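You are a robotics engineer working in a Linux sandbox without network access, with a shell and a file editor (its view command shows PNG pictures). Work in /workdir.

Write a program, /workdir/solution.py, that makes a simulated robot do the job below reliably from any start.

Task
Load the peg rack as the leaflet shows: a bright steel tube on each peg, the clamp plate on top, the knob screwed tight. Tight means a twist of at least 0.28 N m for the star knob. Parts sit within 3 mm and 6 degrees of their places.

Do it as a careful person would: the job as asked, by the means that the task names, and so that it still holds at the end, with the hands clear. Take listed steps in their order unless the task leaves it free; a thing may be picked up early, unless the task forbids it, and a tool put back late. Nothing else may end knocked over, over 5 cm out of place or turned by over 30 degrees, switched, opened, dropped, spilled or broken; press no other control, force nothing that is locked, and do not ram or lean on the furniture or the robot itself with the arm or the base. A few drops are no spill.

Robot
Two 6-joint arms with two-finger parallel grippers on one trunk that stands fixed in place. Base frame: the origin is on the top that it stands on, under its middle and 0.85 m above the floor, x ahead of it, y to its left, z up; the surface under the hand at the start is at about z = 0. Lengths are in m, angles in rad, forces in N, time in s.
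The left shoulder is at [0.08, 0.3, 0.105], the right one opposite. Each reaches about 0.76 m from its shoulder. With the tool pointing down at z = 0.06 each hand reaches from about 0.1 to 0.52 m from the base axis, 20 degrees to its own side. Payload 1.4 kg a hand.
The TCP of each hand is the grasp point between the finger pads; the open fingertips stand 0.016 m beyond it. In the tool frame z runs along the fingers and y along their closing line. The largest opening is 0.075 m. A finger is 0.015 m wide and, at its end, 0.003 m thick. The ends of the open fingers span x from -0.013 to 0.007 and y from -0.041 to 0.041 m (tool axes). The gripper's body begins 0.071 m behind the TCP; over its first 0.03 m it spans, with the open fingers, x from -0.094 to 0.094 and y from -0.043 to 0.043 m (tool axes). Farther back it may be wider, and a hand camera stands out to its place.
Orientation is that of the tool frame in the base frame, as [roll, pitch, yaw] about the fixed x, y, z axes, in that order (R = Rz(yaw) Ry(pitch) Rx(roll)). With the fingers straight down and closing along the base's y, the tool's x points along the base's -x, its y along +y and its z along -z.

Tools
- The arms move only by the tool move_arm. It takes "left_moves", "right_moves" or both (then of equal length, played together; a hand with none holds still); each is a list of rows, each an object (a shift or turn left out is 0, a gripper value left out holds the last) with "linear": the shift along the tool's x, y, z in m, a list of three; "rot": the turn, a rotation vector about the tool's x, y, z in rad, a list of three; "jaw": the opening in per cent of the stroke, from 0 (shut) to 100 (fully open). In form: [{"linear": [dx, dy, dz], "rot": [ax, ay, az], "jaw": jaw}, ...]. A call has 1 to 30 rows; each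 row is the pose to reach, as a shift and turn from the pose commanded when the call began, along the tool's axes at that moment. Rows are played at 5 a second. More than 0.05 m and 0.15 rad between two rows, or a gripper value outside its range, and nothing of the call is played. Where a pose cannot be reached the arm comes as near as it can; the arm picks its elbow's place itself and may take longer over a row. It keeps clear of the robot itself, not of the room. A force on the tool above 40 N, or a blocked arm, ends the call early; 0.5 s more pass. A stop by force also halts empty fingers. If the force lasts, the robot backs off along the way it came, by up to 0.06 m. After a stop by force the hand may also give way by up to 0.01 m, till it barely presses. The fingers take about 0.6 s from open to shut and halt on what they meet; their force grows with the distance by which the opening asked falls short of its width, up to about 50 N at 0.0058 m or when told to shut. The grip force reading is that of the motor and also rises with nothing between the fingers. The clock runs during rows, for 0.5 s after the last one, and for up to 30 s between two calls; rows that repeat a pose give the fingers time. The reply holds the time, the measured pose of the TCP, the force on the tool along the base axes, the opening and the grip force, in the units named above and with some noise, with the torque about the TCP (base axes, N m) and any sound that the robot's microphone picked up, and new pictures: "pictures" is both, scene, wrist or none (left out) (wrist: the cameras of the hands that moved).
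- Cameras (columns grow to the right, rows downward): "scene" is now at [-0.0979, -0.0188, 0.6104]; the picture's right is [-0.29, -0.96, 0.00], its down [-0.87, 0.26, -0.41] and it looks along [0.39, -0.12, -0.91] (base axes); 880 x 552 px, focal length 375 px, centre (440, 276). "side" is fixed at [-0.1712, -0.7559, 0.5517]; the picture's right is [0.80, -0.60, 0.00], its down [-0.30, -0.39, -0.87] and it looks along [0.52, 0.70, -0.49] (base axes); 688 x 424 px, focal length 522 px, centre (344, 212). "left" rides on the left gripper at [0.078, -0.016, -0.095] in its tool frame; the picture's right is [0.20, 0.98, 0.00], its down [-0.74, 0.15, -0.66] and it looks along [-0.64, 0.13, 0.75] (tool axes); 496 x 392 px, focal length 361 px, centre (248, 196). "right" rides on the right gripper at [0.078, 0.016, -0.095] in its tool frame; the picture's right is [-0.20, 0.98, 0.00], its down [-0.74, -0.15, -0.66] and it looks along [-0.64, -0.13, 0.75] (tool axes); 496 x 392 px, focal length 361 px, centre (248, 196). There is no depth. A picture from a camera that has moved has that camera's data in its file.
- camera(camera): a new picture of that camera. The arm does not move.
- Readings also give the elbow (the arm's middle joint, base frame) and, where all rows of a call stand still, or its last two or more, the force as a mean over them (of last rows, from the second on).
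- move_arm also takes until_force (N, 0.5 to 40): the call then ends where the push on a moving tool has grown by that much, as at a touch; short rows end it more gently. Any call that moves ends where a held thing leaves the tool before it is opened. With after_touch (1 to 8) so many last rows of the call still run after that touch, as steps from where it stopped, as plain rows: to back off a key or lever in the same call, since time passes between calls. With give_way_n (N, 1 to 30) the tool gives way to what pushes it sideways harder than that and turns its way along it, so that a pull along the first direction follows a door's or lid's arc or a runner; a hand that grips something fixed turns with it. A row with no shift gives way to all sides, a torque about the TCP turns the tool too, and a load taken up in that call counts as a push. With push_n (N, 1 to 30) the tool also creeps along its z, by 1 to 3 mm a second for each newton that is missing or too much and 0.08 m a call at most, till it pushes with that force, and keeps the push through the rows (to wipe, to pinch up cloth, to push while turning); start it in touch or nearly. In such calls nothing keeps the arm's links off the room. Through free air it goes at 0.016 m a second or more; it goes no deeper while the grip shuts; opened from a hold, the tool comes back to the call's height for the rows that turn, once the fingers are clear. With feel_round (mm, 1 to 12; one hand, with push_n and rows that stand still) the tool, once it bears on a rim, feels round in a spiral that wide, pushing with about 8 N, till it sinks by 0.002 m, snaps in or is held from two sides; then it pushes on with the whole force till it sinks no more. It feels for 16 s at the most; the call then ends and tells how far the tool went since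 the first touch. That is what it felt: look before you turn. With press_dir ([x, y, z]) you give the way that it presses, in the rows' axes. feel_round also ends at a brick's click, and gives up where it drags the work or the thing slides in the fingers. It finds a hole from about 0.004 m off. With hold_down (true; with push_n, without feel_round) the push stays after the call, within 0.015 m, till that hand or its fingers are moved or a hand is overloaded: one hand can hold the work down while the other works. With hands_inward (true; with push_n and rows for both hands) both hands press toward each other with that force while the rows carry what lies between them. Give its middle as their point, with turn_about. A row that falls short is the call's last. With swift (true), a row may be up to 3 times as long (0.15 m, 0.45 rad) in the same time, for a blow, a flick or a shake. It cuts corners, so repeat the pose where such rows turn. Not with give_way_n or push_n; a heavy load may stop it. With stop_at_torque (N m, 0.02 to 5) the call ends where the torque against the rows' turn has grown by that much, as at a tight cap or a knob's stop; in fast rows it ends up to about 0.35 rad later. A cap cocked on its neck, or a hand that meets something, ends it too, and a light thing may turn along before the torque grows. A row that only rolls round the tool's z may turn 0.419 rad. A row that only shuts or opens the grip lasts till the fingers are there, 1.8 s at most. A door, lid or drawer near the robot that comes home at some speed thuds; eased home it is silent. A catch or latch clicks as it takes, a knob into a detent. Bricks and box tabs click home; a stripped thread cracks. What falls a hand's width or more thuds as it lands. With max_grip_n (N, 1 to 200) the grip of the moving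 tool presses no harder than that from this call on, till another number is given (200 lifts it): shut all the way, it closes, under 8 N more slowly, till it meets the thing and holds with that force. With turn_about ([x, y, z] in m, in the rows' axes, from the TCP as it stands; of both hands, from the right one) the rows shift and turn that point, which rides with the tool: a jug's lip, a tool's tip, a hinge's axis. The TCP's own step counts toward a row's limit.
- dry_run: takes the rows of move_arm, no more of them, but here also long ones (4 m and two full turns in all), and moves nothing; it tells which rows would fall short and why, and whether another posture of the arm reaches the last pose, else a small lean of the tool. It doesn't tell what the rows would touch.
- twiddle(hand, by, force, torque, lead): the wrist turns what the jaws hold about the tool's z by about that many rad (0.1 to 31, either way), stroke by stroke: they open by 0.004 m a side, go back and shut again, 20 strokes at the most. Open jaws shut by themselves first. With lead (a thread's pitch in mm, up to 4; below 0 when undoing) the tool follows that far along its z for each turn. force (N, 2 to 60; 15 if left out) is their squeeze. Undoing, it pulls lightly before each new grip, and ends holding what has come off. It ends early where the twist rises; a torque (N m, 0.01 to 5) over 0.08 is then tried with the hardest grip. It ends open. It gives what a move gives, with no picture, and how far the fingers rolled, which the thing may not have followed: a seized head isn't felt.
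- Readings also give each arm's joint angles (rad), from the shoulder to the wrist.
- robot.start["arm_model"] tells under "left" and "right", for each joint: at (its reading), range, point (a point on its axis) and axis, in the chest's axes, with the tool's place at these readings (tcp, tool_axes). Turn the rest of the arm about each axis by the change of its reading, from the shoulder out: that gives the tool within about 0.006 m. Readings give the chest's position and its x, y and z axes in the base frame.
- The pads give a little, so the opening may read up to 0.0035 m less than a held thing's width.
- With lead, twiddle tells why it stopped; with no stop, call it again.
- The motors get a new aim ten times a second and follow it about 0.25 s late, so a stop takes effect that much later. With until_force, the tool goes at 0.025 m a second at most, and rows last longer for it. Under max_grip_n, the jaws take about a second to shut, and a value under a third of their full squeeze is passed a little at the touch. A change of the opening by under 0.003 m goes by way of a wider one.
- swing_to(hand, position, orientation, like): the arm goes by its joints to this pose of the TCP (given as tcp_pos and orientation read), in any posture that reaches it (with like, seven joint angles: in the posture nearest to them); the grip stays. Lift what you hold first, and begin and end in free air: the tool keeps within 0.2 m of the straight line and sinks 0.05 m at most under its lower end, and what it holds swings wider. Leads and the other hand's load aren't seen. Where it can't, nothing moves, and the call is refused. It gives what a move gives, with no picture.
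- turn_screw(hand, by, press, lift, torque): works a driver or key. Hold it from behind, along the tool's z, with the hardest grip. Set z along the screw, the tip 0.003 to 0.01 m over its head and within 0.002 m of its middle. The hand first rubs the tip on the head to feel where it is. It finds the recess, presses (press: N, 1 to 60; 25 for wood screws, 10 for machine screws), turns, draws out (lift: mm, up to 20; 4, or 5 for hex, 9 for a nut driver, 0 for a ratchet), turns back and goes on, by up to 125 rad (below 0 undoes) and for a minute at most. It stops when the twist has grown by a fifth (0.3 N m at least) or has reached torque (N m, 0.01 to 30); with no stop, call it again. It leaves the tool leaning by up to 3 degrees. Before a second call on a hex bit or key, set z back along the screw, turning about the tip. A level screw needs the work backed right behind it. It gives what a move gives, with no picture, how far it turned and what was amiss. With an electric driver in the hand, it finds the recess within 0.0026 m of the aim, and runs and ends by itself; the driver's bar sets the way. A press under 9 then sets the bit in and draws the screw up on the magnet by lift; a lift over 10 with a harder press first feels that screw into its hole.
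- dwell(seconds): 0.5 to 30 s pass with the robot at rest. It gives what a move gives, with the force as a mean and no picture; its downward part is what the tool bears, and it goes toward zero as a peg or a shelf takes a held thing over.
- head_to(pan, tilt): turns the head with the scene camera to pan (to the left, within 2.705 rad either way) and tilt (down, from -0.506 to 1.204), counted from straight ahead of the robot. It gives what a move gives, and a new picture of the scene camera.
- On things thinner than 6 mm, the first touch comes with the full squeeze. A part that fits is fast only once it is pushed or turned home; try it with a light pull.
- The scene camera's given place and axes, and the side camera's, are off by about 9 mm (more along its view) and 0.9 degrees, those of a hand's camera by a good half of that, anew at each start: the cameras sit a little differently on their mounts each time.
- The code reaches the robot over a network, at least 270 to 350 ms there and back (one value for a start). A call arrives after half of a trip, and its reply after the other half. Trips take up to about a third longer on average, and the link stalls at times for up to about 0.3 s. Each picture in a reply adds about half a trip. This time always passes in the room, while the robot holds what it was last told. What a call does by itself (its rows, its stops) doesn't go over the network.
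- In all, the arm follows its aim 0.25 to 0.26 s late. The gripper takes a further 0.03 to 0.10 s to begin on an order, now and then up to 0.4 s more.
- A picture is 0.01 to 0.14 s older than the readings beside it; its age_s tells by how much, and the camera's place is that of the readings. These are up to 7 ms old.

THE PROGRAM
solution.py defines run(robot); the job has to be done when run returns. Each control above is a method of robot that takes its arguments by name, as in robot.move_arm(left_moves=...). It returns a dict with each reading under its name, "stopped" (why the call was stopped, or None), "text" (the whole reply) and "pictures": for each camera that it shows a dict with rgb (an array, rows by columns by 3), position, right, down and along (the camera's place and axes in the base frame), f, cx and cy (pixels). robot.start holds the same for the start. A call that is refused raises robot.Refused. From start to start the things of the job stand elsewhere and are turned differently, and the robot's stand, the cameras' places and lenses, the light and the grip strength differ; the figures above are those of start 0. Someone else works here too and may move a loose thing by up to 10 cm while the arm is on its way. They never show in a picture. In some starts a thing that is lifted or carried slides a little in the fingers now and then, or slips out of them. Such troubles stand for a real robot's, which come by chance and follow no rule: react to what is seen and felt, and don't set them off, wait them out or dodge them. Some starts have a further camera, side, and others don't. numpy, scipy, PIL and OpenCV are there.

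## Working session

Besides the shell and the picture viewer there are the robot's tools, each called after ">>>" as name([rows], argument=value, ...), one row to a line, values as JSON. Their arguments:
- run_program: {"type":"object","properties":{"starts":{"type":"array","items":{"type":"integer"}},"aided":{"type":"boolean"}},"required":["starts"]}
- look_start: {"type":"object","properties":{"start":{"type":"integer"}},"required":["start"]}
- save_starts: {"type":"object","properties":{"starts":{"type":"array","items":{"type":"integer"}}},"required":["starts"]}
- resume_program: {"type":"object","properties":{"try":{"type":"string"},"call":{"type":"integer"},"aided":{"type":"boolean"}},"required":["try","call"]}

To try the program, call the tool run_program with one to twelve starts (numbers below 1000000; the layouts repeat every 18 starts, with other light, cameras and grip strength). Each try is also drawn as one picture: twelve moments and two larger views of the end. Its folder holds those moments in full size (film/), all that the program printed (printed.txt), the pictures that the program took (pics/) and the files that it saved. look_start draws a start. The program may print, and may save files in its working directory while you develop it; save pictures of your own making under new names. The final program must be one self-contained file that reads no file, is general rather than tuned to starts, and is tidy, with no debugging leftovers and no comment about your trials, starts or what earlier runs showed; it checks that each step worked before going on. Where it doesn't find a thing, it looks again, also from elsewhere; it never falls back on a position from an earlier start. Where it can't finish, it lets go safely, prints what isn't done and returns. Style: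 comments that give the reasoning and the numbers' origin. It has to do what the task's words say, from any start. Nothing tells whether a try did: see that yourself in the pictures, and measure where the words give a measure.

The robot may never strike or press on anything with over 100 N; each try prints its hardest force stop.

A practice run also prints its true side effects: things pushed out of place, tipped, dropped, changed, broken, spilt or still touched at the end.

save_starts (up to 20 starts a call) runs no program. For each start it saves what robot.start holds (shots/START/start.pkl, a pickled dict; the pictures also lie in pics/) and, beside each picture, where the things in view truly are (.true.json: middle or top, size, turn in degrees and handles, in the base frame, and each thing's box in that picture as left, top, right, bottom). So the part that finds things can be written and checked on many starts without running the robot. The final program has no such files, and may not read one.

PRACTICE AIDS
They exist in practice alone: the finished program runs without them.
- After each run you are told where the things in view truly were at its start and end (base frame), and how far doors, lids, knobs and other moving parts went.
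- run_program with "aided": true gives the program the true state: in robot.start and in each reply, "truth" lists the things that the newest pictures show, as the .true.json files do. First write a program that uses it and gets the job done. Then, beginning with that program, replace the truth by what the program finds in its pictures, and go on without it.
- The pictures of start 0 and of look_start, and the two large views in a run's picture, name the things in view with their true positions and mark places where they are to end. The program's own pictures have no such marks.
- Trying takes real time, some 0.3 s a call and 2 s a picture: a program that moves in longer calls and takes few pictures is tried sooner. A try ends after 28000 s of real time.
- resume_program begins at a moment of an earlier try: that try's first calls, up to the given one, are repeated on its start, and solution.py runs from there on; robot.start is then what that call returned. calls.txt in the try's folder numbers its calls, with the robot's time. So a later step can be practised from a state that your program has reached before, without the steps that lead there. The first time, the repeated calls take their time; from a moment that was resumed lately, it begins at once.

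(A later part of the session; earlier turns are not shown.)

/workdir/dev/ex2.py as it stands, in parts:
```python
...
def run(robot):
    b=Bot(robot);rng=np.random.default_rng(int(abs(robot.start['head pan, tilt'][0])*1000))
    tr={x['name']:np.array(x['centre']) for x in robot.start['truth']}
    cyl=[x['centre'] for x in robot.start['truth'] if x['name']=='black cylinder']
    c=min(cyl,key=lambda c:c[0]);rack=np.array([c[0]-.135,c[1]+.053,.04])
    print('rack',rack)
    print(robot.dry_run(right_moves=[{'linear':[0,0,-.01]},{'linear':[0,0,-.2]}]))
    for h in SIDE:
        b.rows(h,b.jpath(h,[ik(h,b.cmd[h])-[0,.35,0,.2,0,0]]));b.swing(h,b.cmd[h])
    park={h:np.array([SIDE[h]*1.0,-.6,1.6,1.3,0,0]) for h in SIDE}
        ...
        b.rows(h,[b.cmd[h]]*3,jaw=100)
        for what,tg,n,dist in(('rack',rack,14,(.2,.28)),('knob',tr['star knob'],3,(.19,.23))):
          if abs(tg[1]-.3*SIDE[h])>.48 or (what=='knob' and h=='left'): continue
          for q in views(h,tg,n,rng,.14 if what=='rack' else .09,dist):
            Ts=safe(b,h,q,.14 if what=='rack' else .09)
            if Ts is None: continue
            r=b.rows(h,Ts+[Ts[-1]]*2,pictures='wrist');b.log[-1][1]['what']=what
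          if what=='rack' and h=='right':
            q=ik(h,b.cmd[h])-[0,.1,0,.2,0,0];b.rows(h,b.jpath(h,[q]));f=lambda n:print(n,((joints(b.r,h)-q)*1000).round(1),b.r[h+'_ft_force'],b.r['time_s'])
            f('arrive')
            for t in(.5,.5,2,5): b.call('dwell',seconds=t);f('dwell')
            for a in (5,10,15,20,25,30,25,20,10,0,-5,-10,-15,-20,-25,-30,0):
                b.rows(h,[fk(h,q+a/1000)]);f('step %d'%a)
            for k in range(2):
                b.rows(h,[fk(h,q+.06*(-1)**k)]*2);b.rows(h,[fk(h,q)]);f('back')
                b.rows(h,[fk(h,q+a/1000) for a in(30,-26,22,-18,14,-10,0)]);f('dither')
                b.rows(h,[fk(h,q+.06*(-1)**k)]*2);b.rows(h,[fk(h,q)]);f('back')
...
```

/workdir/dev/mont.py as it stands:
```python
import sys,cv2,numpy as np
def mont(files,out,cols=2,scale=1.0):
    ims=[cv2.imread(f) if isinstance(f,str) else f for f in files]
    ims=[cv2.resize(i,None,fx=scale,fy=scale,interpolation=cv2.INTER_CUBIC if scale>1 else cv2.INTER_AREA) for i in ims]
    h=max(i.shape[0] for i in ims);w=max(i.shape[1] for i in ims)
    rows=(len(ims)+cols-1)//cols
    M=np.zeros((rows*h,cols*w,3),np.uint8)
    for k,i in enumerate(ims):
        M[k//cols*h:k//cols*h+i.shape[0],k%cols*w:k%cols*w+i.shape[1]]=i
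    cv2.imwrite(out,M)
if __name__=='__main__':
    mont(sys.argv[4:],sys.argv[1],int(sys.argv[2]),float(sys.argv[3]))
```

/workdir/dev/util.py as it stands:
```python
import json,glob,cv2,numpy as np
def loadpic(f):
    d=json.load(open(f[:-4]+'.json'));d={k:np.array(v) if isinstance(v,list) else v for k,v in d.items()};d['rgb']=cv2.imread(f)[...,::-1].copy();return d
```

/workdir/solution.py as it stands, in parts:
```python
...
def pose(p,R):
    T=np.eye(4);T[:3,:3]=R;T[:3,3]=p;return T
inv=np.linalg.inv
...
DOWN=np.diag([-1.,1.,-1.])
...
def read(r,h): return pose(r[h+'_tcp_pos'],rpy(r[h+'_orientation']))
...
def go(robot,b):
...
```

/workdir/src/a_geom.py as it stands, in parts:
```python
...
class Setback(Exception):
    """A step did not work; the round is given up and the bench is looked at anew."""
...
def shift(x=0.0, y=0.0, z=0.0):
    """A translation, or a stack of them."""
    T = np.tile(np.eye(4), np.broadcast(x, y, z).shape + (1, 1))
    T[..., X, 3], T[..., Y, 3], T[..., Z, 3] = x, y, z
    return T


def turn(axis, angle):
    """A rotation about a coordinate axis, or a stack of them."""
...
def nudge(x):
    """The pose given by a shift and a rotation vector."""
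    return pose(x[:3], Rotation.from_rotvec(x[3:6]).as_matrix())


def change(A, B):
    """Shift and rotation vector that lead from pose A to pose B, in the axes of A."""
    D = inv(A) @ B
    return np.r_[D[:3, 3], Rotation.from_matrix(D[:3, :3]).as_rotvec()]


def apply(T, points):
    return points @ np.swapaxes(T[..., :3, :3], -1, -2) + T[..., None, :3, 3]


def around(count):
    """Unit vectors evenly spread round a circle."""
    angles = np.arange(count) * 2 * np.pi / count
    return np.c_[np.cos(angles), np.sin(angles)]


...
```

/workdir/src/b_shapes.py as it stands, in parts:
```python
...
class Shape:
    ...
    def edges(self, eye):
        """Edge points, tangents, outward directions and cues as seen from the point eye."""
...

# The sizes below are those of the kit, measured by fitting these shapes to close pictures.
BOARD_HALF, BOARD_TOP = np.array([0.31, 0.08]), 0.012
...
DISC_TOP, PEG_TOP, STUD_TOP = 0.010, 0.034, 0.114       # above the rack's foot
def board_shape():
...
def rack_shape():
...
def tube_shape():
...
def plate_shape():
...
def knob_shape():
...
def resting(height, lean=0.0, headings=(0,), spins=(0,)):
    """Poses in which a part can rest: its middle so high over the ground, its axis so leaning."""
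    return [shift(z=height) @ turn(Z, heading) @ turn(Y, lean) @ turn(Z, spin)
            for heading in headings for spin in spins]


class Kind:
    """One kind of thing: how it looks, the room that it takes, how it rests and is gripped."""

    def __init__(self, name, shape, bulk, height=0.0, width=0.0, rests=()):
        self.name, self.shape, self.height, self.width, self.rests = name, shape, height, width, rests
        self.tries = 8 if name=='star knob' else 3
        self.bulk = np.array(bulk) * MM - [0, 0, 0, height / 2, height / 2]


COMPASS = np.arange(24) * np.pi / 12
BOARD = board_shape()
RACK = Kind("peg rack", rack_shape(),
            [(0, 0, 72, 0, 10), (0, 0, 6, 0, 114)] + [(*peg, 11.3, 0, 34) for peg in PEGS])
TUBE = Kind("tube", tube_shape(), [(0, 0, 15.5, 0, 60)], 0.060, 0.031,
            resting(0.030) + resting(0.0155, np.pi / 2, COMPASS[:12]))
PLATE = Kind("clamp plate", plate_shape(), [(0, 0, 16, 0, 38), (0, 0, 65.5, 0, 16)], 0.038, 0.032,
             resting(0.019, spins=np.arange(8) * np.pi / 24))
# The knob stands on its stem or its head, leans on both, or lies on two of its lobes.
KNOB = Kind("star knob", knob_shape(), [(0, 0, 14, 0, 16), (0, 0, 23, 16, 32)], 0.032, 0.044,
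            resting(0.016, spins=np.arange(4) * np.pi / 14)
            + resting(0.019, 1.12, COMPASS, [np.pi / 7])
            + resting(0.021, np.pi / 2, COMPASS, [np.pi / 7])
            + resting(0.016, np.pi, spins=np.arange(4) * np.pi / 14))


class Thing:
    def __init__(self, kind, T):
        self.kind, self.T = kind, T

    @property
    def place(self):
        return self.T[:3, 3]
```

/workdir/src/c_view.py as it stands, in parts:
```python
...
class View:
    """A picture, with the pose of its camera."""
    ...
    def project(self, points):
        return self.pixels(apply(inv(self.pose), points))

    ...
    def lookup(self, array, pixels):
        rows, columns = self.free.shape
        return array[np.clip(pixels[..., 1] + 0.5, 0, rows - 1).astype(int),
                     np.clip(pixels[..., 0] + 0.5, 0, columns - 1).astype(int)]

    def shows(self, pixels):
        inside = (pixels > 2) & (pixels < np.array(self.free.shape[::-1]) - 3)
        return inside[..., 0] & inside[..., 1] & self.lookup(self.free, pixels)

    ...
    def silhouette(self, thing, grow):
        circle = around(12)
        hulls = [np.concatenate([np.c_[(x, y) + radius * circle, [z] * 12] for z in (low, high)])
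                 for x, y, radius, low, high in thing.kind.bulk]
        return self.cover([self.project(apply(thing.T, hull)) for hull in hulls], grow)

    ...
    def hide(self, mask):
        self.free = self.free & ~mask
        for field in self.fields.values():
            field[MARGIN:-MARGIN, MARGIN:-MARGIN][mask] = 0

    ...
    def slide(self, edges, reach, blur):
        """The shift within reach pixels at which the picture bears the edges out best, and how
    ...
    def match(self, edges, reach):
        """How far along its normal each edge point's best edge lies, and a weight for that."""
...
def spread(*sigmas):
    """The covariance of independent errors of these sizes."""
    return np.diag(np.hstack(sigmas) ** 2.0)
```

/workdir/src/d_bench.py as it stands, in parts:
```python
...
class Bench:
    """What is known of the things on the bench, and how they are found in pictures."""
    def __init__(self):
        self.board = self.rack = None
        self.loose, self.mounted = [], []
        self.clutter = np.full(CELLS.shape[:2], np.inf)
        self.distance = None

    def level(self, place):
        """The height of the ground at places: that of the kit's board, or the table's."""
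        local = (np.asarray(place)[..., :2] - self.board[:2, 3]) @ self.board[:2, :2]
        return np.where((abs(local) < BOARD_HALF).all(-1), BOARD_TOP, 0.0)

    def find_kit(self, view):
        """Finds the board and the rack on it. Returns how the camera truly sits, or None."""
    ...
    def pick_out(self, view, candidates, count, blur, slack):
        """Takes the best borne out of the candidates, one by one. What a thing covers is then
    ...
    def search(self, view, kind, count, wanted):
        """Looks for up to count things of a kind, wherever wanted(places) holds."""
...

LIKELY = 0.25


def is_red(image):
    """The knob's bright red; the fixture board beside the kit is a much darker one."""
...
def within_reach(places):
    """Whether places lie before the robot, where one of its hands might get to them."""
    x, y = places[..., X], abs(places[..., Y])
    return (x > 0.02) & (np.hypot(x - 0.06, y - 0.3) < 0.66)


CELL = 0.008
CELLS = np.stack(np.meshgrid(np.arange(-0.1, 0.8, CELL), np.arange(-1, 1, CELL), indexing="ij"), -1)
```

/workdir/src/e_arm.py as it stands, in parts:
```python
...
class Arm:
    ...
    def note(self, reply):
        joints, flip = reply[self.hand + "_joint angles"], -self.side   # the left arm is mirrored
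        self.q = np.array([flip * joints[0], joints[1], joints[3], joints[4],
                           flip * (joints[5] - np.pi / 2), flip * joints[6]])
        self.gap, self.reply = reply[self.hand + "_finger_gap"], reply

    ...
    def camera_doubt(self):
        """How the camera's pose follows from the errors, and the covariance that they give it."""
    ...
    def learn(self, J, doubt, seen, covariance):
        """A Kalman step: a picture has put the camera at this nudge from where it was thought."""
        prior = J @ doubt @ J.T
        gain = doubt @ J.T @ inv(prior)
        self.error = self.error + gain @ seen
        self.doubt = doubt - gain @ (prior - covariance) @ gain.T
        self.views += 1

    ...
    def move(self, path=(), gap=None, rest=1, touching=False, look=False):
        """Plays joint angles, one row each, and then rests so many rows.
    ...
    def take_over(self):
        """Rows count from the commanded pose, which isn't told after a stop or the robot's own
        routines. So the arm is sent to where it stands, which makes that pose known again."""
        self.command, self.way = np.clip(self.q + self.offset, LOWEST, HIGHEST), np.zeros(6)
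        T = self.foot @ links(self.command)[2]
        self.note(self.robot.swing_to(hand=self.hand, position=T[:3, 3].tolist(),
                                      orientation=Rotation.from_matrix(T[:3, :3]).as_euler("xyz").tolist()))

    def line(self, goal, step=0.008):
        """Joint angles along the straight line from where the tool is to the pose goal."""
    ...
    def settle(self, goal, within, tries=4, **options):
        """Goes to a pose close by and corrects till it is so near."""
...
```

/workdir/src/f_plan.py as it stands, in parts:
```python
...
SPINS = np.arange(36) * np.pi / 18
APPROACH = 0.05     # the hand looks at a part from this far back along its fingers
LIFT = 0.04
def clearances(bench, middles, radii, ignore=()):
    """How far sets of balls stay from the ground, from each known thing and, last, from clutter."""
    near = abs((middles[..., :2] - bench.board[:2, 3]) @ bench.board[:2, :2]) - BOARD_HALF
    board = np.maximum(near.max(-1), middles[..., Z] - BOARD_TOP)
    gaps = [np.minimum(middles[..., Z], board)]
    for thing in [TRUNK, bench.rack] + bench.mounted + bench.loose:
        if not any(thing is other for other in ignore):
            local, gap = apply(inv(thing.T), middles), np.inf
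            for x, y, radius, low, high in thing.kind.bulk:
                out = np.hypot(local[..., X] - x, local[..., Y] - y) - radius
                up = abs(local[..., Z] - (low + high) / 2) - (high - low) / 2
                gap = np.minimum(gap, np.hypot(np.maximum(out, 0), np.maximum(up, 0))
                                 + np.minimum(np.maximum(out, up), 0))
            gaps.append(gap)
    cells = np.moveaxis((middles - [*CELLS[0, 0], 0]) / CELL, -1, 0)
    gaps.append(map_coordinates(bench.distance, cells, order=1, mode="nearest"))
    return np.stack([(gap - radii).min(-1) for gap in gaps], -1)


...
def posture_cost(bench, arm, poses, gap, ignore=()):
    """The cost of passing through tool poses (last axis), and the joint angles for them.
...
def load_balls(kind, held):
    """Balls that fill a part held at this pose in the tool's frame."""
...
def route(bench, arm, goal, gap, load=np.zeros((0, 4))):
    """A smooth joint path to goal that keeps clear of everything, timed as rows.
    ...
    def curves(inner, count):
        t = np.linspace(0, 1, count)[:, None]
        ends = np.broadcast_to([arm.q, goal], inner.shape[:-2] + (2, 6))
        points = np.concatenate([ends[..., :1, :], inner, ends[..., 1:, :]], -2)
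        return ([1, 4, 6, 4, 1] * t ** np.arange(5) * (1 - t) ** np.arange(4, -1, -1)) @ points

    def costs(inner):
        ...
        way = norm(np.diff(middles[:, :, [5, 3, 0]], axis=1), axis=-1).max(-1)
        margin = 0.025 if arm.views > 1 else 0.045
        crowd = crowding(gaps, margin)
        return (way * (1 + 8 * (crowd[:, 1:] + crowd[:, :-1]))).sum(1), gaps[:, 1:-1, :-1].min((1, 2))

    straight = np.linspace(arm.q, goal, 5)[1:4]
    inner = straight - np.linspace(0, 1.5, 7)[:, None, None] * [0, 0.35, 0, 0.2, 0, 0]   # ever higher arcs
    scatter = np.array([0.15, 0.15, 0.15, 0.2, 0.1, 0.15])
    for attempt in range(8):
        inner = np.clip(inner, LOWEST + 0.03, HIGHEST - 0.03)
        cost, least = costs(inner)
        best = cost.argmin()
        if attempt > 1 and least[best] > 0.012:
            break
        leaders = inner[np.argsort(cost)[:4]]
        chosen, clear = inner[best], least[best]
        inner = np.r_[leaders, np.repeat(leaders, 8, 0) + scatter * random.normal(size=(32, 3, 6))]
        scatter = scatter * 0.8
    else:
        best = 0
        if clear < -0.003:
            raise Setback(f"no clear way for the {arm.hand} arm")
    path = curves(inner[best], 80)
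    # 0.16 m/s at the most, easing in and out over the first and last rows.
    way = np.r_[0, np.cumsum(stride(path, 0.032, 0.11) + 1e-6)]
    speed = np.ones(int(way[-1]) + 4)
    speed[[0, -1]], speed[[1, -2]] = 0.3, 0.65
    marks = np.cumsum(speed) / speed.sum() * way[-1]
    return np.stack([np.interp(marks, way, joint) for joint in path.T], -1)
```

```bash
cd /workdir/src && python3 - <<'E'
s=open('f_plan.py').read()
a=s.index("    for attempt in range(8):");b=s.index("    # 0.16 m/s")
s=s[:a]+'''    for attempt in range(8):
        cost, least = costs(np.clip(inner, LOWEST + 0.03, HIGHEST - 0.03, out=inner))
        order = np.argsort(cost)
        best, clear = inner[order[0]], least[order[0]]
        if attempt > 1 and clear > 0.01:
            break
        leaders = inner[order[:4]]
        inner = np.r_[leaders, np.repeat(leaders, 7, 0) + scatter * 0.8 ** attempt * random.normal(size=(28, 3, 6))]
    log('route',arm.hand,attempt,round(clear,4),round(cost.min(),2))  #D
    if clear < -0.003:
        raise Setback(f"no clear way for the {arm.hand} arm")
    path = curves(best, 80)
'''+s[b:]
s+='''def grips(kind):
    """The tool's poses in a part's frame, for each tilt about the line on which the fingers close."""
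    tilts = np.radians(kind.tilts)
    # A tilted finger crosses the part aslant, so it takes hold farther from the end.
    return tilts, shift(z=kind.grip - kind.slant * abs(tilts)) @ turn(Y, tilts) @ DOWN @ shift(z=-kind.beyond)


def pick_options(bench, arm, thing):
    """Cost, joint angles over the part, and the part's frame for each (end, tilt, spin) of a grip."""
    kind, T = thing.kind, thing.T
    if kind is not PLATE:   # spin 0 closes the fingers level
        T = T @ turn(Z, np.arctan2(T[Z, Y], T[Z, X]) if abs(T[Z, Z]) < 0.95 else 0)
    ends = [T, T @ DOWN] if kind is TUBE and T[Z, Z] < 0.5 else [T]
    frames = np.array(ends)[:, None, None] @ turn(Z, SPINS)
    tools = frames @ grips(kind)[1][:, None]
    poses = np.stack([tools, tools @ shift(z=-APPROACH / 2), shift(z=LIFT) @ tools, tools @ shift(z=-APPROACH)], -3)
    poses[(tools[..., Z, Z] > -0.5) | (abs(tools[..., Z, Y]) > 0.3)] = np.nan
    cost, q = posture_cost(bench, arm, poses, kind.width + 0.012)
    return cost + 0.3 * (1 + tools[..., Z, Z]) + 2 * tools[..., Z, Y] ** 2, q[..., -1, :], frames[:, 0]


def place_options(bench, arm, thing, slot):
    """Cost and joint angles over the slot for each (tilt, spin) with which the part can go there."""
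    tilts, held = grips(thing.kind)
    tools = slot.T @ turn(Z, SPINS) @ held[:, None]
    poses = np.stack([shift(z=height) @ tools for height in (0, slot.hover / 2, slot.hover)], -3)
    poses[(tools[..., Z, Z] > -0.5) | (slot.plumb & (tilts != 0))[:, None]] = np.nan
    cost, q = posture_cost(bench, arm, poses, thing.kind.width + 0.008, [thing])
    return cost + 0.6 * (1 + tools[..., Z, Z]), q[..., -1, :]


class Slot:
    """Where a part is to go. Lowered from hover, it first meets something at entry (heights over T)."""

    def __init__(self, T, entry=0.0, hover=0.04, turns=36, plumb=False, cost=0.0):
        self.T, self.entry, self.hover, self.plumb, self.cost = T, entry, hover, plumb, cost
        self.turns = turns   # in how many of the SPINS the part fits


class Plan:
    """The cheapest way for an arm to take a thing to a slot."""

    def __init__(self, arm, thing, slot, picks, places, near=None):
        (pick_cost, pick_q, frames), (place_cost, place_q) = picks, places
        spins = np.arange(len(SPINS))
        fits = (spins[:, None] - spins) % (len(SPINS) // slot.turns) == 0
        travel = abs(pick_q[..., None, :] - place_q[:, None]).sum(-1)
        cost = pick_cost[..., None] + place_cost[:, None] + 0.03 * travel + np.where(fits, slot.cost, np.inf)
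        if near is not None:
            cost = cost + 1.5 * abs(pick_q - near).sum(-1)[..., None]
        cost = np.where(np.isnan(cost), np.inf, cost)
        end, tilt, spin, last = np.unravel_index(cost.argmin(), cost.shape)
        self.arm, self.thing, self.slot, self.cost = arm, thing, slot, cost.min()
        self.frame, self.grip = frames[end, spin], grips(thing.kind)[1][tilt]
        self.over_part, self.over_slot = pick_q[end, tilt, spin], place_q[tilt, last]
        self.info = (round(float(self.cost),2),round(float(pick_cost[end,tilt,spin]),2),round(float(place_cost[tilt,last]),2),thing.kind.tilts[tilt])  #D


def best_plan(bench, arms, things, slots, near=None):
    plans = []
    for arm in arms:
        picks = [(thing, pick_options(bench, arm, thing)) for thing in things]
        picks = [pick for pick in picks if np.isfinite(pick[1][0]).any()]
        for slot in slots if picks else ():
            places = place_options(bench, arm, picks[0][0], slot)
            plans += [Plan(arm, thing, slot, options, places, near) for thing, options in picks]
    return min((plan for plan in plans if np.isfinite(plan.cost)), key=lambda plan: plan.cost, default=None)


'''
s=s.replace("    cost, q = posture_cost(bench, arm, poses, thing.kind.width + 0.008, [thing])","    cost, q = posture_cost(bench, arm, poses, thing.kind.width + 0.008)")
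open('f_plan.py','w').write(s)

s=open('b_shapes.py').read()
a=s.index("class Kind:");b=s.index("class Thing:")
s=s[:a]+'''class Kind:
    """One kind of thing: how it looks, the room that it takes, how it rests and is gripped.

    bulk: cylinders round it, in mm from its foot. grip: the point of its axis, over its middle,
    that goes between the fingers, beyond the TCP by beyond, and lower by slant for each radian
    of tilt. tilts: the angles, in degrees, that the fingers may make with its axis.
    """

    def __init__(self, name, shape, bulk, height=0.0, width=0.0, rests=(),
                 grip=0.0, beyond=0.0, slant=0.0, tilts=()):
        self.name, self.shape, self.height, self.width, self.rests = name, shape, height, width, rests
        self.grip, self.beyond, self.slant, self.tilts = grip, beyond, slant, tilts
        self.tries = 8 if name=='star knob' else 3
        self.bulk = np.array(bulk) * MM - [0, 0, 0, height / 2, height / 2]


COMPASS = np.arange(24) * np.pi / 12
BOARD = board_shape()
RACK = Kind("peg rack", rack_shape(),
            [(0, 0, 72, 0, 10), (0, 0, 6, 0, 114)] + [(*peg, 11.3, 0, 34) for peg in PEGS])
TUBE = Kind("tube", tube_shape(), [(0, 0, 15.5, 0, 60)], 0.060, 0.031,
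            resting(0.030) + resting(0.0155, np.pi / 2, COMPASS[:12]),
            grip=0.018, beyond=0.005, slant=0.003, tilts=(-55, -45, -35, -18, 0, 18, 35, 45, 55))
PLATE = Kind("clamp plate", plate_shape(), [(0, 0, 16, 0, 38), (0, 0, 65.5, 0, 16)], 0.038, 0.032,
             resting(0.019, spins=np.arange(8) * np.pi / 24),
             grip=0.011, beyond=0.005, tilts=(-24, -12, 0, 12, 24))
# The knob stands on its stem or its head, leans on both, or lies on two of its lobes.
KNOB = Kind("star knob", knob_shape(), [(0, 0, 14, 0, 16), (0, 0, 22, 16, 32)], 0.032, 0.044,
            resting(0.016, spins=np.arange(4) * np.pi / 14)
            + resting(0.019, 1.12, COMPASS, [np.pi / 7])
            + resting(0.021, np.pi / 2, COMPASS, [np.pi / 7])
            + resting(0.016, np.pi, spins=np.arange(4) * np.pi / 14),
            grip=0.008, beyond=0.002, tilts=(-55, -45, -35, -20, 0, 20, 35, 45, 55))


'''+s[b:]
open('b_shapes.py','w').write(s)

s=open('d_bench.py').read()
s=s.replace("        self.clutter = np.full(CELLS.shape[:2], np.inf)\n","")
s=s.replace('''

LIKELY = 0.25
''','''
    def map_clutter(self, view):
        """Maps what else stands about: all that is dark or coloured and no part of the kit.

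        Things stand on the table, so a spot is taken up to the height to which the plumb line
        over it keeps within such pixels. That includes what lies hidden behind them.
        """
        red, green, blue = np.moveaxis(cv2.blur(view.image, (3, 3)), 2, 0)
        known = np.any([view.silhouette(thing, 2) for thing in [self.rack] + self.mounted + self.loose], 0)
        board = (green > 1.15 * red) & (green > 1.1 * blue) & (green > 25)
        odd = (((green < 0.45 * TABLE_LEVEL) | (red > 1.4 * green)) & ~board & ~known).astype(np.uint8)
        odd = cv2.morphologyEx(cv2.morphologyEx(odd, cv2.MORPH_CLOSE, np.ones((3, 3))), cv2.MORPH_OPEN, np.ones((7, 7)))
        outlines = cv2.findContours(odd, cv2.RETR_EXTERNAL, cv2.CHAIN_APPROX_SIMPLE)[0]
        odd = cv2.drawContours(odd, outlines, -1, 1, -1) > 0
        pixels = view.project(CELLS.reshape(-1, 3)).reshape(CELLS.shape[:3] + (2,))
        inside = ((pixels > 0) & (pixels < view.free.shape[::-1])).all(-1)
        taken = np.logical_and.accumulate(view.lookup(odd | known, pixels) & inside, 2)
        taken &= view.lookup(odd, pixels[:, :, :1])
        # The leaflet, too pale to be mapped so, stands 0.3 m behind the rack; no part lies that far.
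        taken |= (CELLS[..., X] > self.rack.place[X] + 0.3) & (CELLS[..., Z] < 0.27)
        self.taken = taken  #D
        self.distance = CELL * np.where(taken, 0.5 - distance_transform_edt(taken), distance_transform_edt(~taken) - 0.5)


LIKELY = 0.25
''')
s=s.replace('''CELLS = np.stack(np.meshgrid(np.arange(-0.1, 0.8, CELL), np.arange(-1, 1, CELL), indexing="ij"), -1)''','''CELLS = np.moveaxis(np.mgrid[0:0.68:CELL, -0.96:0.96:CELL, 0:0.32:CELL], 0, -1)''')
open('d_bench.py','w').write(s)
s=open('f_plan.py').read()
s=s.replace("(middles - [*CELLS[0, 0], 0]) / CELL","(middles - CELLS[0, 0, 0]) / CELL")
open('f_plan.py','w').write(s)
E
cat > g_job.py <<'E'
# ------------------------------------------------------------------------------------ the job

PLATE_FOOT = DISC_TOP + TUBE.height - 0.010   # the plugs under its pads reach 10 mm into the tubes
KNOB_FOOT = PLATE_FOOT + PLATE.height


class Job:
    def __init__(self, robot):
        self.robot, self.bench = robot, Bench()
        self.arms = [Arm(robot, "left"), Arm(robot, "right")]
        self.head_mount = np.eye(4)
        self.filled = set()
        self.plate_on = self.knob_on = self.tight = False

    # Looking over the bench

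    def park(self, arm):
        if abs(arm.q - PARK).max() > 0.1:
            arm.move(route(self.bench, arm, PARK, arm.gap), rest=0)

    def begin(self):
        """Raises both hands straight out of whatever they hang over, folds the arms back, and
        finds the kit."""
        for arm in self.arms:
            raised = arm.q - [0, 0.35, 0, 0.2, 0, 0]
            arm.move(np.r_[np.linspace(arm.q, raised, 7), np.linspace(raised, PARK, 18)], STROKE, rest=0)
            arm.take_over()
        pan = self.robot.start["head pan, tilt"][0]
        for turned in (0, -0.4, 0.4, -0.8, 0.8):
            view = self.head_view(pan + turned)
            mount = self.bench.find_kit(view)
            if mount is not None:
                self.head_mount = mount
                return
        raise Setback("the rack was not found")

    def head_view(self, pan):
        view = View(self.robot.head_to(pan=float(pan), tilt=1.05)["pictures"]["scene"])
        view.pose = view.pose @ self.head_mount
        return view

    def survey(self):
        """Looks where the loose parts and everything else stand now."""
        bench = self.bench
        for arm in self.arms:
            self.park(arm)
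        view = self.head_view(np.arctan2(bench.rack.place[Y], bench.rack.place[X] + 0.15))
        bench.loose = []
        for thing in [bench.rack] + bench.mounted:
            view.hide(view.silhouette(thing, 1))

        def wanted(places):
            away = abs(places - bench.rack.place)
            return within_reach(places) & (away[:, X] < 0.28) & (away[:, Y] < 0.6)

        for kind, count in ((KNOB, not self.knob_on), (PLATE, not self.plate_on), (TUBE, 6 - len(self.filled))):
            bench.loose += bench.search(view, kind, count, wanted) if count else []
        if AIDED: bench.loose = from_truth(self)  #D
        log('survey',[(t.kind.name[:2],t.place.round(3),round(t.T[2,2],1)) for t in bench.loose])  #D
        bench.map_clutter(view)

    # Looking at the rack with a hand camera

    def sight(self, arm, kind=None, held=None):
        """Fits the rack with what is on it, and the part in the hand, to the arm's last picture.

        Calibrates the arm by it and returns the part's pose in the tool's frame.
        """
        view, things = arm.view(), [self.bench.rack] + self.bench.mounted
        J, doubt = arm.camera_doubt()
        prior = np.zeros((12, 12))
        prior[:6, :6] = J @ doubt @ J.T
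        # A part can slide and pivot between the flat fingers, but hardly move across them.
        prior[6:, 6:] = spread(0.004, 0.001, 0.004, 0.01, 0.08, 0.2)
        shapes = [thing.kind.shape for thing in things] + ([kind.shape] if kind else [])

        def gripped(x):
            return shift(*held[:3, 3]) @ nudge(np.r_[x[:5], 0]) @ shift(*-held[:3, 3]) @ held @ turn(Z, x[5])

        def poses(x):
            back = inv(view.pose @ nudge(x))
            return [back @ thing.T for thing in things] + ([inv(arm.mount) @ gripped(x[6:])] if kind else [])

        start = np.zeros(12)
        if arm.views < 2:
            slid, _ = view.slide(view.edges(shapes[:len(things)], poses(start)), 75, 3)
            start[3:5] = slid[1] / view.focal, -slid[0] / view.focal
        x, covariance, count, share = view.fit(shapes, poses, prior, start, (8, 6, 4, 3, 2, 1.5, 1, 1))
        log('sight',arm.hand,'x',(x*1000).round(1),'n',count.astype(int),share.round(2))  #D
        shot('sight',view,shapes,poses(x),(arm.mount,arm.gap,arm.q,things,kind and kind.name,held))  #D
        if count[:len(things)].sum() < 80 or share[:len(things)].max() < 0.45:
            raise Setback(f"the {arm.hand} camera does not make out the rack")
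        arm.learn(J, doubt, x[:6], covariance[:6, :6])
        if kind:
            if share[-1] < 0.4:
                raise Setback(f"the {kind.name} does not sit in the fingers as it should")
            return gripped(x[6:])

    def viewpoint(self, arm, target, roll, distance):
        """Joint angles, with about this roll, from which the hand camera sees target from high up."""
        turned = turn(Z, SPINS[::2, None, None]) @ turn(Y, np.radians([-45, -30, -15, 0, 15, 30, 45]))[:, None] @ DOWN
        aim = apply(arm.mount, np.array([0, -0.2, 1]) * distance * np.array([[1], [1.2], [1.45]]))
        poses = shift(*target) @ turned @ shift(*-aim.T)
        cost, q = posture_cost(self.bench, arm, poses[..., None, :, :], STROKE)
        q = q[..., 0, :]
        cost = cost + 0.5 * abs(q[..., 5] - roll) + 0.5 * abs(q[..., 4]) + [0, 0.3, 0.7]
        cost = np.where((poses[..., Z, 3] > 0.185) & np.isfinite(cost), cost, np.inf)
        return q.reshape(-1, 6)[cost.argmin()] if np.isfinite(cost.min()) else None

    def calibrate(self, arm):
        """Three views of the rack, with the hand rolled differently, tell the errors apart."""
        for roll in (0, 1.3 * arm.side, -1.3 * arm.side)[arm.views:]:
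            q = self.viewpoint(arm, self.bench.rack.place + [0, 0, 0.03], roll, 0.22)
            if q is None:
                raise Setback(f"the {arm.hand} hand cannot get a view of the rack")
            arm.move(route(self.bench, arm, q, STROKE), STROKE, rest=2, look=True)
            self.sight(arm)

    # Taking a part

    def find_again(self, arm, thing):
        """Measures the thing, and what stands round it, in the hand camera's picture."""
        bench, view, found = self.bench, arm.view(), None
        for other in [bench.rack] + bench.mounted:
            view.hide(view.silhouette(other, 1))
        near = [other for other in bench.loose if norm(other.place - thing.place) < 0.08]
        for other in sorted(near, key=lambda other: norm(other.place - view.pose[:3, 3])):
            seed = view.project(other.place[None])
            if view.shows(seed)[0] or other is thing:
                seen = bench.pick_out(view, bench.spot(view, other.kind, seed, 36, 2), 1, 2, 0.003)
                log('again',other is thing,[(round(s.score,2),((s.place-other.place)*1000).round(1),s.T[:3,2].round(2)) for s in seen])  #D
                if other is thing: shot('again',view,[s.kind.shape for s in seen],[inv(view.pose)@s.T for s in seen],(arm.mount,arm.gap,arm.q,thing,bench.board))  #D
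                if seen and seen[0].score > 0.4:
                    other.T, found = seen[0].T, found or other is thing
        if not found:
            bench.loose.remove(thing)
            raise Setback(f"the {thing.kind.name} is not where it was seen")

    def take(self, plan):
        """Picks the plan's part up. Returns the plan as it was adapted, and the part's pose in the hand."""
        bench, arm, thing, kind = self.bench, plan.arm, plan.thing, plan.thing.kind
        gap = kind.width + 0.012
        for _ in range(3):
            arm.move(route(bench, arm, plan.over_part, gap), gap, rest=2, look=True)
            self.find_again(arm, thing)
            plan = best_plan(bench, [arm], [thing], [plan.slot], arm.q)
            if plan is None:
                raise Setback(f"the {kind.name} cannot be gripped as it lies")
            tool = plan.frame @ plan.grip
            way = change(arm.tool(), tool @ shift(z=-APPROACH))
            log('replan',plan.info,(way*1000).round())  #D
            if norm(way[:3]) < 0.02 and norm(way[3:]) < 0.25:
                break
        else:
            raise Setback(f"the {kind.name} does not stay where it is")
        gaps = kind.width + np.array([0.008, 0.012, 0.018, 0.026])
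        poses = tool @ shift(z=[0, -0.02])
        gap = gaps[np.argmin([posture_cost(bench, arm, poses, gap)[0] for gap in gaps])]
        arm.settle(tool @ shift(z=-0.03), 0.0015, gap=gap)
        log('pre',gap,(change(tool,arm.tool())*1000).round(1))  #D
        arm.settle(tool, 0.002, 2)
        log('at',(change(tool,arm.tool())*1000).round(1))  #D
        arm.move(gap=0, rest=2)
        log('grip',arm.gap,arm.reply[arm.hand+'_gripper_force'],(change(tool,arm.tool())*1000).round(1))  #D
        if not -0.006 < arm.gap - kind.width < 0.004:
            arm.move(gap=gap, rest=2)
            arm.move(arm.line(tool @ shift(z=-APPROACH)), touching=True)
            raise Setback(f"the fingers missed the {kind.name}")
        # Shutting has centred the part and squared it to the fingers; it keeps its spin.
        held = inv(arm.tool()) @ plan.frame
        held = turn(X, np.arctan(held[Y, Z] / held[Z, Z]) * abs(held[Z, Z])) @ held
        held[Y, 3] = 0
        if kind is KNOB:
            held = held @ inv(plan.frame) @ thing.T
        bench.loose.remove(thing)
        arm.move(arm.line(shift(z=LIFT) @ tool, 0.012), rest=0)
        return plan, held

    # Putting it down

    def put(self, plan, held, on_rack):
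        """Carries the held part to the slot and lowers it there. Returns the part's pose."""
        bench, arm, slot, kind = self.bench, plan.arm, plan.slot, plan.thing.kind
        arm.move(route(bench, arm, plan.over_slot, arm.gap, load_balls(kind, held)), rest=2, look=on_rack)

        def tool_at(height, aside=(0, 0)):
            now = inv(slot.T) @ arm.tool() @ held
            spin = np.arctan2(now[Y, X] - now[X, Y], now[X, X] + now[Y, Y])
            if kind is PLATE and on_rack:
                spin = np.round((spin - lead) / (np.pi / 3)) * np.pi / 3 + lead
            return shift(*aside, height) @ slot.T @ turn(Z, spin) @ inv(held)

        def height():
            return (arm.tool() @ held)[Z, 3] - slot.T[Z, 3]

        lead = 0
        if kind is PLATE:
            back = inv(plan.frame) @ plan.thing.T
            held = held @ back
        for attempt in range(5):
            if on_rack:
                held = self.sight(arm, kind, held)
                arm.settle(tool_at(slot.entry + 0.004), 0.001, 2, look=True)
                held = self.sight(arm, kind, held)
            top = tool_at(slot.entry + 0.003)
            arm.settle(top, 0.0007 if on_rack else 0.002)
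            log('over',(change(top,arm.tool())*1000).round(1))  #D
            offset = arm.offset
            for depth in ([slot.entry - 0.008] if slot.entry > 0.008 else []) + [-0.003]:
                arm.move(arm.line(shift(z=depth - slot.entry - 0.003) @ top, 0.004), touching=True)
                log('down',depth,round(height(),4),(change(top,arm.tool())*1000).round(1),arm.reply[arm.hand+'_ft_force'])  #D
                if height() > depth + 0.005:
                    break
            if height() < (0.004 if kind is not KNOB else 0.002) or not on_rack:
                return arm.tool() @ held
            arm.move(arm.line(tool_at(slot.hover)), rest=2, look=True)
        raise Setback(f"the {kind.name} does not go on")

    def release(self, arm, kind, height):
        arm.move(gap=kind.width + 0.008, rest=3)
        arm.move(arm.line(shift(z=height) @ arm.tool()), rest=1, look=True)

    def spare_slots(self, thing):
        """Free places on the ground, near the rack, where a part can be stood up or handed over."""
        bench, kind = self.bench, thing.kind
        spots = bench.rack.place + np.mgrid[-0.12:0.121:0.02, -0.26:0.261:0.02, 0:1].reshape(3, -1).T
        radius = kind.bulk[:, 2].max()
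        levels = bench.level(spots[:, None, :2] + around(8) * (radius + 0.008))
        spots[:, Z] = levels[:, 0]
        middles = spots[:, None] + [0, 0, 0.02]
        room = clearances(bench, middles, np.array([radius]), [thing])[:, 1:].min(1)
        cost = np.where((np.ptp(levels, axis=1) == 0) & (room > 0.012),
                        20 * np.maximum(0.05 - room, 0) + norm(spots - bench.rack.place, axis=1), np.inf)
        slots = []
        while len(slots) < 8 and np.isfinite(cost.min()):
            spot = spots[cost.argmin()]
            slots.append(Slot(shift(*spot) @ shift(z=kind.height / 2), cost=cost.min()))
            cost[norm(spots - spot, axis=1) < 0.055] = np.inf
        return slots

    def relay(self, things, slots):
        """A plan that stands one of the things where a hand can take it on to one of the slots."""
        bench, plans = self.bench, []
        for thing in things:
            spares = self.spare_slots(thing)
            bench.loose.remove(thing)
            for spare in spares:
                bench.loose.append(Thing(thing.kind, spare.T))
                onward = best_plan(bench, self.arms, bench.loose[-1:], slots)
                spare.cost += onward.cost if onward else np.inf
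                bench.loose.pop()
            bench.loose.append(thing)
            plans.append(best_plan(bench, self.arms, [thing], spares))
        return min(filter(None, plans), key=lambda plan: plan.cost, default=None)

    def open_slots(self):
        """The kind of part that the leaflet asks for next, and where it may go."""
        rack = self.bench.rack.T
        if len(self.filled) < 6:
            entry = PEG_TOP - DISC_TOP
            return TUBE, {k: Slot(rack @ shift(*peg * MM, DISC_TOP + TUBE.height / 2), entry, entry + 0.012)
                          for k, peg in enumerate(PEGS) if k not in self.filled}
        if not self.plate_on:
            entry = STUD_TOP - PLATE_FOOT - 0.008
            return PLATE, {0: Slot(rack @ shift(z=PLATE_FOOT + PLATE.height / 2), entry, entry + 0.012, turns=6)}
        return KNOB, {0: Slot(rack @ shift(z=STUD_TOP + KNOB.height / 2 - 0.002), 0.002, 0.009, plumb=True)}

    def round(self):
        """Looks over the bench and brings one part to the rack, or nearer to it."""
        bench = self.bench
        self.survey()
        kind, slots = self.open_slots()
        things = [thing for thing in bench.loose if thing.kind is kind]
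        if not things:
            raise Setback(f"no {kind.name} was found")
        plan = best_plan(bench, self.arms, things, list(slots.values()))
        if plan is None or plan.cost > 3:
            plan = min(filter(None, [plan, self.relay(things[:2], list(slots.values())[:2])]),
                       key=lambda plan: plan.cost, default=None)
        if plan is None:
            raise Setback(f"no hand can bring the {kind.name} to the rack")
        arm, key = plan.arm, next((k for k, slot in slots.items() if slot is plan.slot), None)
        log('PLAN',kind.name,arm.hand,plan.thing.place.round(3),'->',key,plan.slot.T[:3,3].round(3),plan.info,plan.over_part.round(2),plan.over_slot.round(2))  #D
        self.calibrate(arm)
        plan, held = self.take(plan)
        T = self.put(plan, held, key is not None)
        if kind is KNOB and key is not None:
            return self.screw(arm)
        self.release(arm, kind, plan.slot.hover)
        if key is None:
            bench.loose.append(Thing(kind, T))
            return
        bench.mounted.append(Thing(kind, plan.slot.T))
        self.sight(arm)
        if kind is TUBE:
            self.filled.add(key)
        else:
            self.plate_on = True

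    def screw(self, arm):
        self.knob_on = True
        for k in range(4):
            reply = self.robot.twiddle(hand=arm.hand, by=25, force=20, torque=0.5, lead=1.5)
            arm.note(reply)
            log('twiddle',reply['text'].split('time_s')[0],reply['stopped'],[l for l in reply['text'].split('\n') if ':' not in l[:30]],arm.tool()[:3,3],arm.q,arm.gap)  #D
            if 'twist' in reply['text']:
                break
        self.tight = True
        arm.take_over()
        arm.move(arm.line(shift(z=0.02) @ arm.tool()), STROKE, look=True)
        self.park(arm)


def run(robot):
    job = Job(robot)
    job.begin()
    setbacks = 0
    while not job.tight and setbacks < 3:
        try:
            job.round()
        except Setback as setback:
            log('SETBACK',setback)  #D
            setbacks += 1
            if any(arm.gap < 0.046 and arm.reply[arm.hand + "_gripper_force"] > 20 and arm.gap > 0.01 for arm in job.arms):
                break
E
cat > ../dev/dbg.py <<'E'


import pickle, time, traceback
np.set_printoptions(precision=3, suppress=True, linewidth=200, legacy='1.25')
AIDED = False
_S = dict(n=0, t=0, truth=None, calls=0, shots=[])
def log(*a):
    with open('log.txt', 'a') as f: print(f"{_S['calls']:3d} {_S['t']:5.0f}", *a, file=f)
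def shot(name, view, shapes, poses, extra=None):
    k = 2; im = cv2.resize(np.clip(view.image[..., ::-1], 0, 255).astype(np.uint8), None, fx=k, fy=k, interpolation=cv2.INTER_CUBIC)
    if shapes:
        free = view.free; view.free = np.ones_like(free) if name != 'sight' else free
        e = view.edges(shapes, poses); view.free = free
        if len(e.cues):
            off, w = view.match(e, 1)
            for p, g in zip(e.pixels, (w > .2) & (abs(off) < 1)): cv2.circle(im, tuple(((p + .5) * k - .5).round().astype(int).tolist()), 1, (0, 255, 255) if g else (0, 0, 255), -1)
    cv2.imwrite(f"d{_S['calls']:03d}_{name}.jpg", im, [1, 88])
    def plain(o):
        if isinstance(o, Thing): return (o.kind.name, o.T)
        if isinstance(o, (list, tuple)): return [plain(i) for i in o]
        return o
    _S['shots'].append(dict(name=name, call=_S['calls'], pic=_S['pic'], pose=view.pose, poses=poses, extra=plain(extra), truth=_S['truth']))
def from_truth(job):
    b = job.bench; out = []; K = {'bright tube': TUBE, 'clamp plate': PLATE, 'star knob': KNOB}
    rk = [t for t in _S['truth'] if t['name'] == 'peg rack']
    r = b.rack.place[:2]; true = np.array(rk[0]['centre'][:2]) if rk else np.array([round((r[0] - .025) / .05) * .05 + .025, round((r[1] - .02) / .05) * .05 + .02])
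    a = (np.arctan2(b.board[1, 0], b.board[0, 0]) % np.pi) - np.pi / 2
    for t in _S['truth']:
        if t['name'] in K and norm(np.array(t['centre'][:2]) - true) > .07:
            k = K[t['name']]; T = shift(*r) @ turn(Z, a) @ shift(*-true) @ shift(*t['centre'])
            mine = [m for m in b.loose if m.kind is k and norm(m.place - T[:3, 3]) < .012]
            if mine and (k is not TUBE or t['tilt'] > 20): out.append(mine[0]); continue
            if k is TUBE: T = T @ turn(Z, np.radians(t['yaw'] + 90)) @ turn(Y, np.radians(t['tilt']) * (t['tilt'] < 150))
            else: T = T @ turn(Z, np.radians(t['yaw'])) @ turn(X, np.radians(t['tilt']))
            out.append(Thing(k, T))
    return out
class _Proxy:
    def __init__(s, robot): s.r = robot; s.start = robot.start; s.Refused = robot.Refused; s.trail = []
    def __getattr__(s, name):
        def call(**kw):
            r = getattr(s.r, name)(**kw); _S['calls'] += 1; _S['t'] = r.get('time_s', _S['t'])
            if r.get('pictures'): _S['truth'] = r.get('truth'); _S['pic'] = list(r['pictures'].values())[0]
            if name == 'head_to': _S['shots'].append(dict(name='head', call=_S['calls'], pic=_S['pic'], truth=_S['truth']))
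            s.trail.append((name, kw, {k: v for k, v in r.items() if k != 'pictures'}))
            heard = [l for l in r['text'].split('\n') if any(w in l.lower() for w in ('sound', 'heard', 'thud', 'short', 'microphone'))]
            if r.get('stopped') or heard: log('REPLY', name, r.get('stopped'), heard)
            return r
        return call
_run = run
def run(robot):
    global AIDED
    AIDED = bool(robot.start.get('truth')) and USE_TRUTH
    p = _Proxy(robot); t = time.process_time()
    try: _run(p)
    except Exception: log(traceback.format_exc()); print(traceback.format_exc()[-400:])
    finally:
        log('cpu', round(time.process_time() - t))
        pickle.dump(_S['shots'], open('shots.pkl', 'wb')); pickle.dump(p.trail, open('trail.pkl', 'wb'))
        L = open('log.txt').read().split('\n'); print('setbacks:', [l[l.index('SETBACK') + 8:][:70] for l in L if 'SETBACK' in l])
E
cat > ../dev/build.sh <<'E'
#!/bin/bash
cd /workdir
if [ "$1" = final ]; then cat src/[a-z]_*.py | grep -v '  #D$' > solution.py
else (cat src/[a-z]_*.py dev/dbg.py; echo "USE_TRUTH = ${1:-False}") > solution.py; fi
python3 -m py_compile solution.py && wc -l solution.py
E
chmod +x ../dev/build.sh; ../dev/build.sh True
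cat > ../dev/mock.py <<'E'
import sys,json,time,glob,pickle,os
sys.path.insert(0,'/workdir/dev');os.chdir('/tmp')
from util import loadpic
from mont import mont
exec(open('/workdir/solution.py').read())
log=lambda *a:print(*a)
RK=[(.275,-.03),(.275,-.13),(.225,-.13),(.275,-.03),(.275,-.08),(.275,-.03),(.275,.17),(.225,.02),(.275,-.03),(.275,-.43),(.275,-.43),(.275,-.03),(.275,-.13),(.275,-.13),(.225,.07),(.275,-.08),(.275,-.03),(.275,-.03)]
class R: pass
def mockjob(s,pic):
    r=R();r.start=pickle.load(open(f'/workdir/shots/{s}/start.pkl','rb'));j=Job(r);v=View(loadpic(pic));N=j.bench.find_kit(v);v.pose=v.pose@N
    _S['truth']=json.load(open(f'/workdir/shots/{s}/pics/000_scene.true.json'))['things'];j.bench.loose=from_truth(j)
    t=time.time();j.bench.map_clutter(v);print('clutter',time.time()-t)
    for a in j.arms:a.q=PARK.copy()
    return j,v
if __name__=='__main__':
    j,v=mockjob(7,'/workdir/runs/005_start7/pics/007_scene.png');b=j.bench
    H=b.taken.sum(2)*CELL;cv2.imwrite('/workdir/v/a.png',cv2.resize(cv2.applyColorMap((H[::-1,::-1]*900).clip(0,255).astype(np.uint8),cv2.COLORMAP_JET),None,fx=4,fy=4,interpolation=0))
    for a in j.arms:
        for roll in (0,1.3,-1.3):
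            q=j.viewpoint(a,b.rack.place+[0,0,.03],roll,.22);print(a.hand,q,a.tool(q)[:3,3]);t=time.time();p=route(b,a,q,STROKE);print(len(p),time.time()-t);a.q=q
    for k in range(8):
        t=time.time();kind,slots=j.open_slots();things=[x for x in b.loose if x.kind is kind];p=best_plan(b,j.arms,things,list(slots.values()))
        if p is None or p.cost>3: print('relay; direct',p and p.info);p=j.relay(things,list(slots.values()))
        print(kind.name,p.arm.hand,p.thing.place,p.thing.T[2,2].round(1),p.slot.T[:3,3],p.info,p.over_part,p.over_slot,round(time.time()-t,1))
        b.loose.remove(p.thing);p.arm.q=p.over_part;route(b,p.arm,p.over_slot,kind.width,load_balls(kind,inv(p.grip)))
        key=next((k for k,s in slots.items() if s is p.slot),None)
        if key is None: b.loose.append(Thing(kind,p.slot.T));continue
        b.mounted.append(Thing(kind,p.slot.T))
        if kind is TUBE:j.filled.add(key)
        else:j.plate_on=True
E
cd ../dev && export OMP_NUM_THREADS=1 OPENBLAS_NUM_THREADS=1 && rm -f ../v/a.png && python3 mock.py
```

```text
1419 solution.py
clutter 0.7724568843841553
left [-0.956 -0.274  1.732  1.445  0.111  0.427] [0.177 0.134 0.203]
route left 2 0.1243 1.16
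27 0.3335387706756592
left [-0.956 -0.274  1.732  1.445  0.111  0.427] [0.177 0.134 0.203]
route left 2 0.1128 0.0
4 0.3344380855560303
left [-0.618  0.053  1.694  1.34   0.521 -1.68 ] [0.236 0.027 0.189]
route left 2 0.0545 0.63
27 0.31141114234924316
right [ 1.22  -0.197  1.674  1.406  0.044  0.167] [ 0.138 -0.088  0.203]
route right 2 0.0891 2.48
29 0.34412670135498047
right [ 0.907  0.19   1.428  1.424 -0.242  1.966] [0.217 0.03  0.19 ]
route right 2 0.0415 1.97
23 0.3353567123413086
right [ 0.859 -0.1    1.587  1.486 -0.202 -0.869] [ 0.22  -0.114  0.203]
route right 2 0.0471 1.83
29 0.3120381832122803
tube right [0.092 0.085 0.03 ] 1.0 [0.172 0.038 0.052] (0.27, 0.25, 0.0, 0) [1.375 0.427 1.393 1.322 0.    1.63 ] [1.128 0.295 1.542 1.305 0.    1.662] 1.9
route right 7 0.0034 0.76
tube left [0.258 0.305 0.042] 1.0 [0.215 0.062 0.052] (0.3, 0.25, 0.0, 0) [ 0.239 -0.255  2.088  1.309 -0.    -1.287] [-0.84   0.071  1.809  1.262 -0.    -1.354] 1.4
route left 2 0.0155 1.83
tube left [ 0.097 -0.112  0.03 ] 1.0 [ 0.214 -0.038  0.052] (0.31, 0.26, 0.03, -18) [-1.435  0.416  1.408  1.101  0.229  0.801] [-1.121  0.289  1.539  1.092  0.226  0.784] 1.2
route left 7 0.0077 1.57
tube left [0.294 0.368 0.03 ] 1.0 [ 0.171 -0.012  0.052] (0.46, 0.27, 0.1, 0) [0.234 0.058 1.855 1.229 0.    0.279] [-1.322  0.344  1.476  1.321  0.     0.783] 0.8
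route left 7 0.0032 4.31
tube left [0.345 0.152 0.016] 0.0 [0.258 0.037 0.052] (1.35, 0.76, 0.48, 55) [-0.705 -0.227  2.336  0.558 -0.4   -0.649] [-0.405  0.302  2.001  1.021  0.948 -1.348] 0.5
route left 2 0.0138 1.25
relay; direct (24.09, 22.89, 1.08, -55)
tube left [0.103 0.148 0.016] 0.0 [0.215 0.152 0.042] (24.1, 22.89, 0.26, -55) [-2.193  0.089  2.264  1.256 -0.409  0.668] [-0.203 -0.197  2.249  1.295  0.945  1.822] 3.8
route left 7 0.0103 24.98
tube left [0.215 0.152 0.042] 1.0 [ 0.258 -0.013  0.052] (0.67, 0.25, 0.37, 0) [-0.839 -0.067  1.931  1.277  0.     0.383] [-1.049  0.56   1.163  1.419  0.     0.358] 0.4
route left 2 0.0174 3.49
clamp plate right [ 0.213 -0.158  0.031] 1.0 [0.215 0.012 0.091] (0.76, 0.68, 0.01, -12) [ 0.758 -0.292  2.172  1.11   0.145  0.757] [1.102 0.284 1.325 1.341 0.084 0.406] 0.2
route right 7 0.0051 2.87
```

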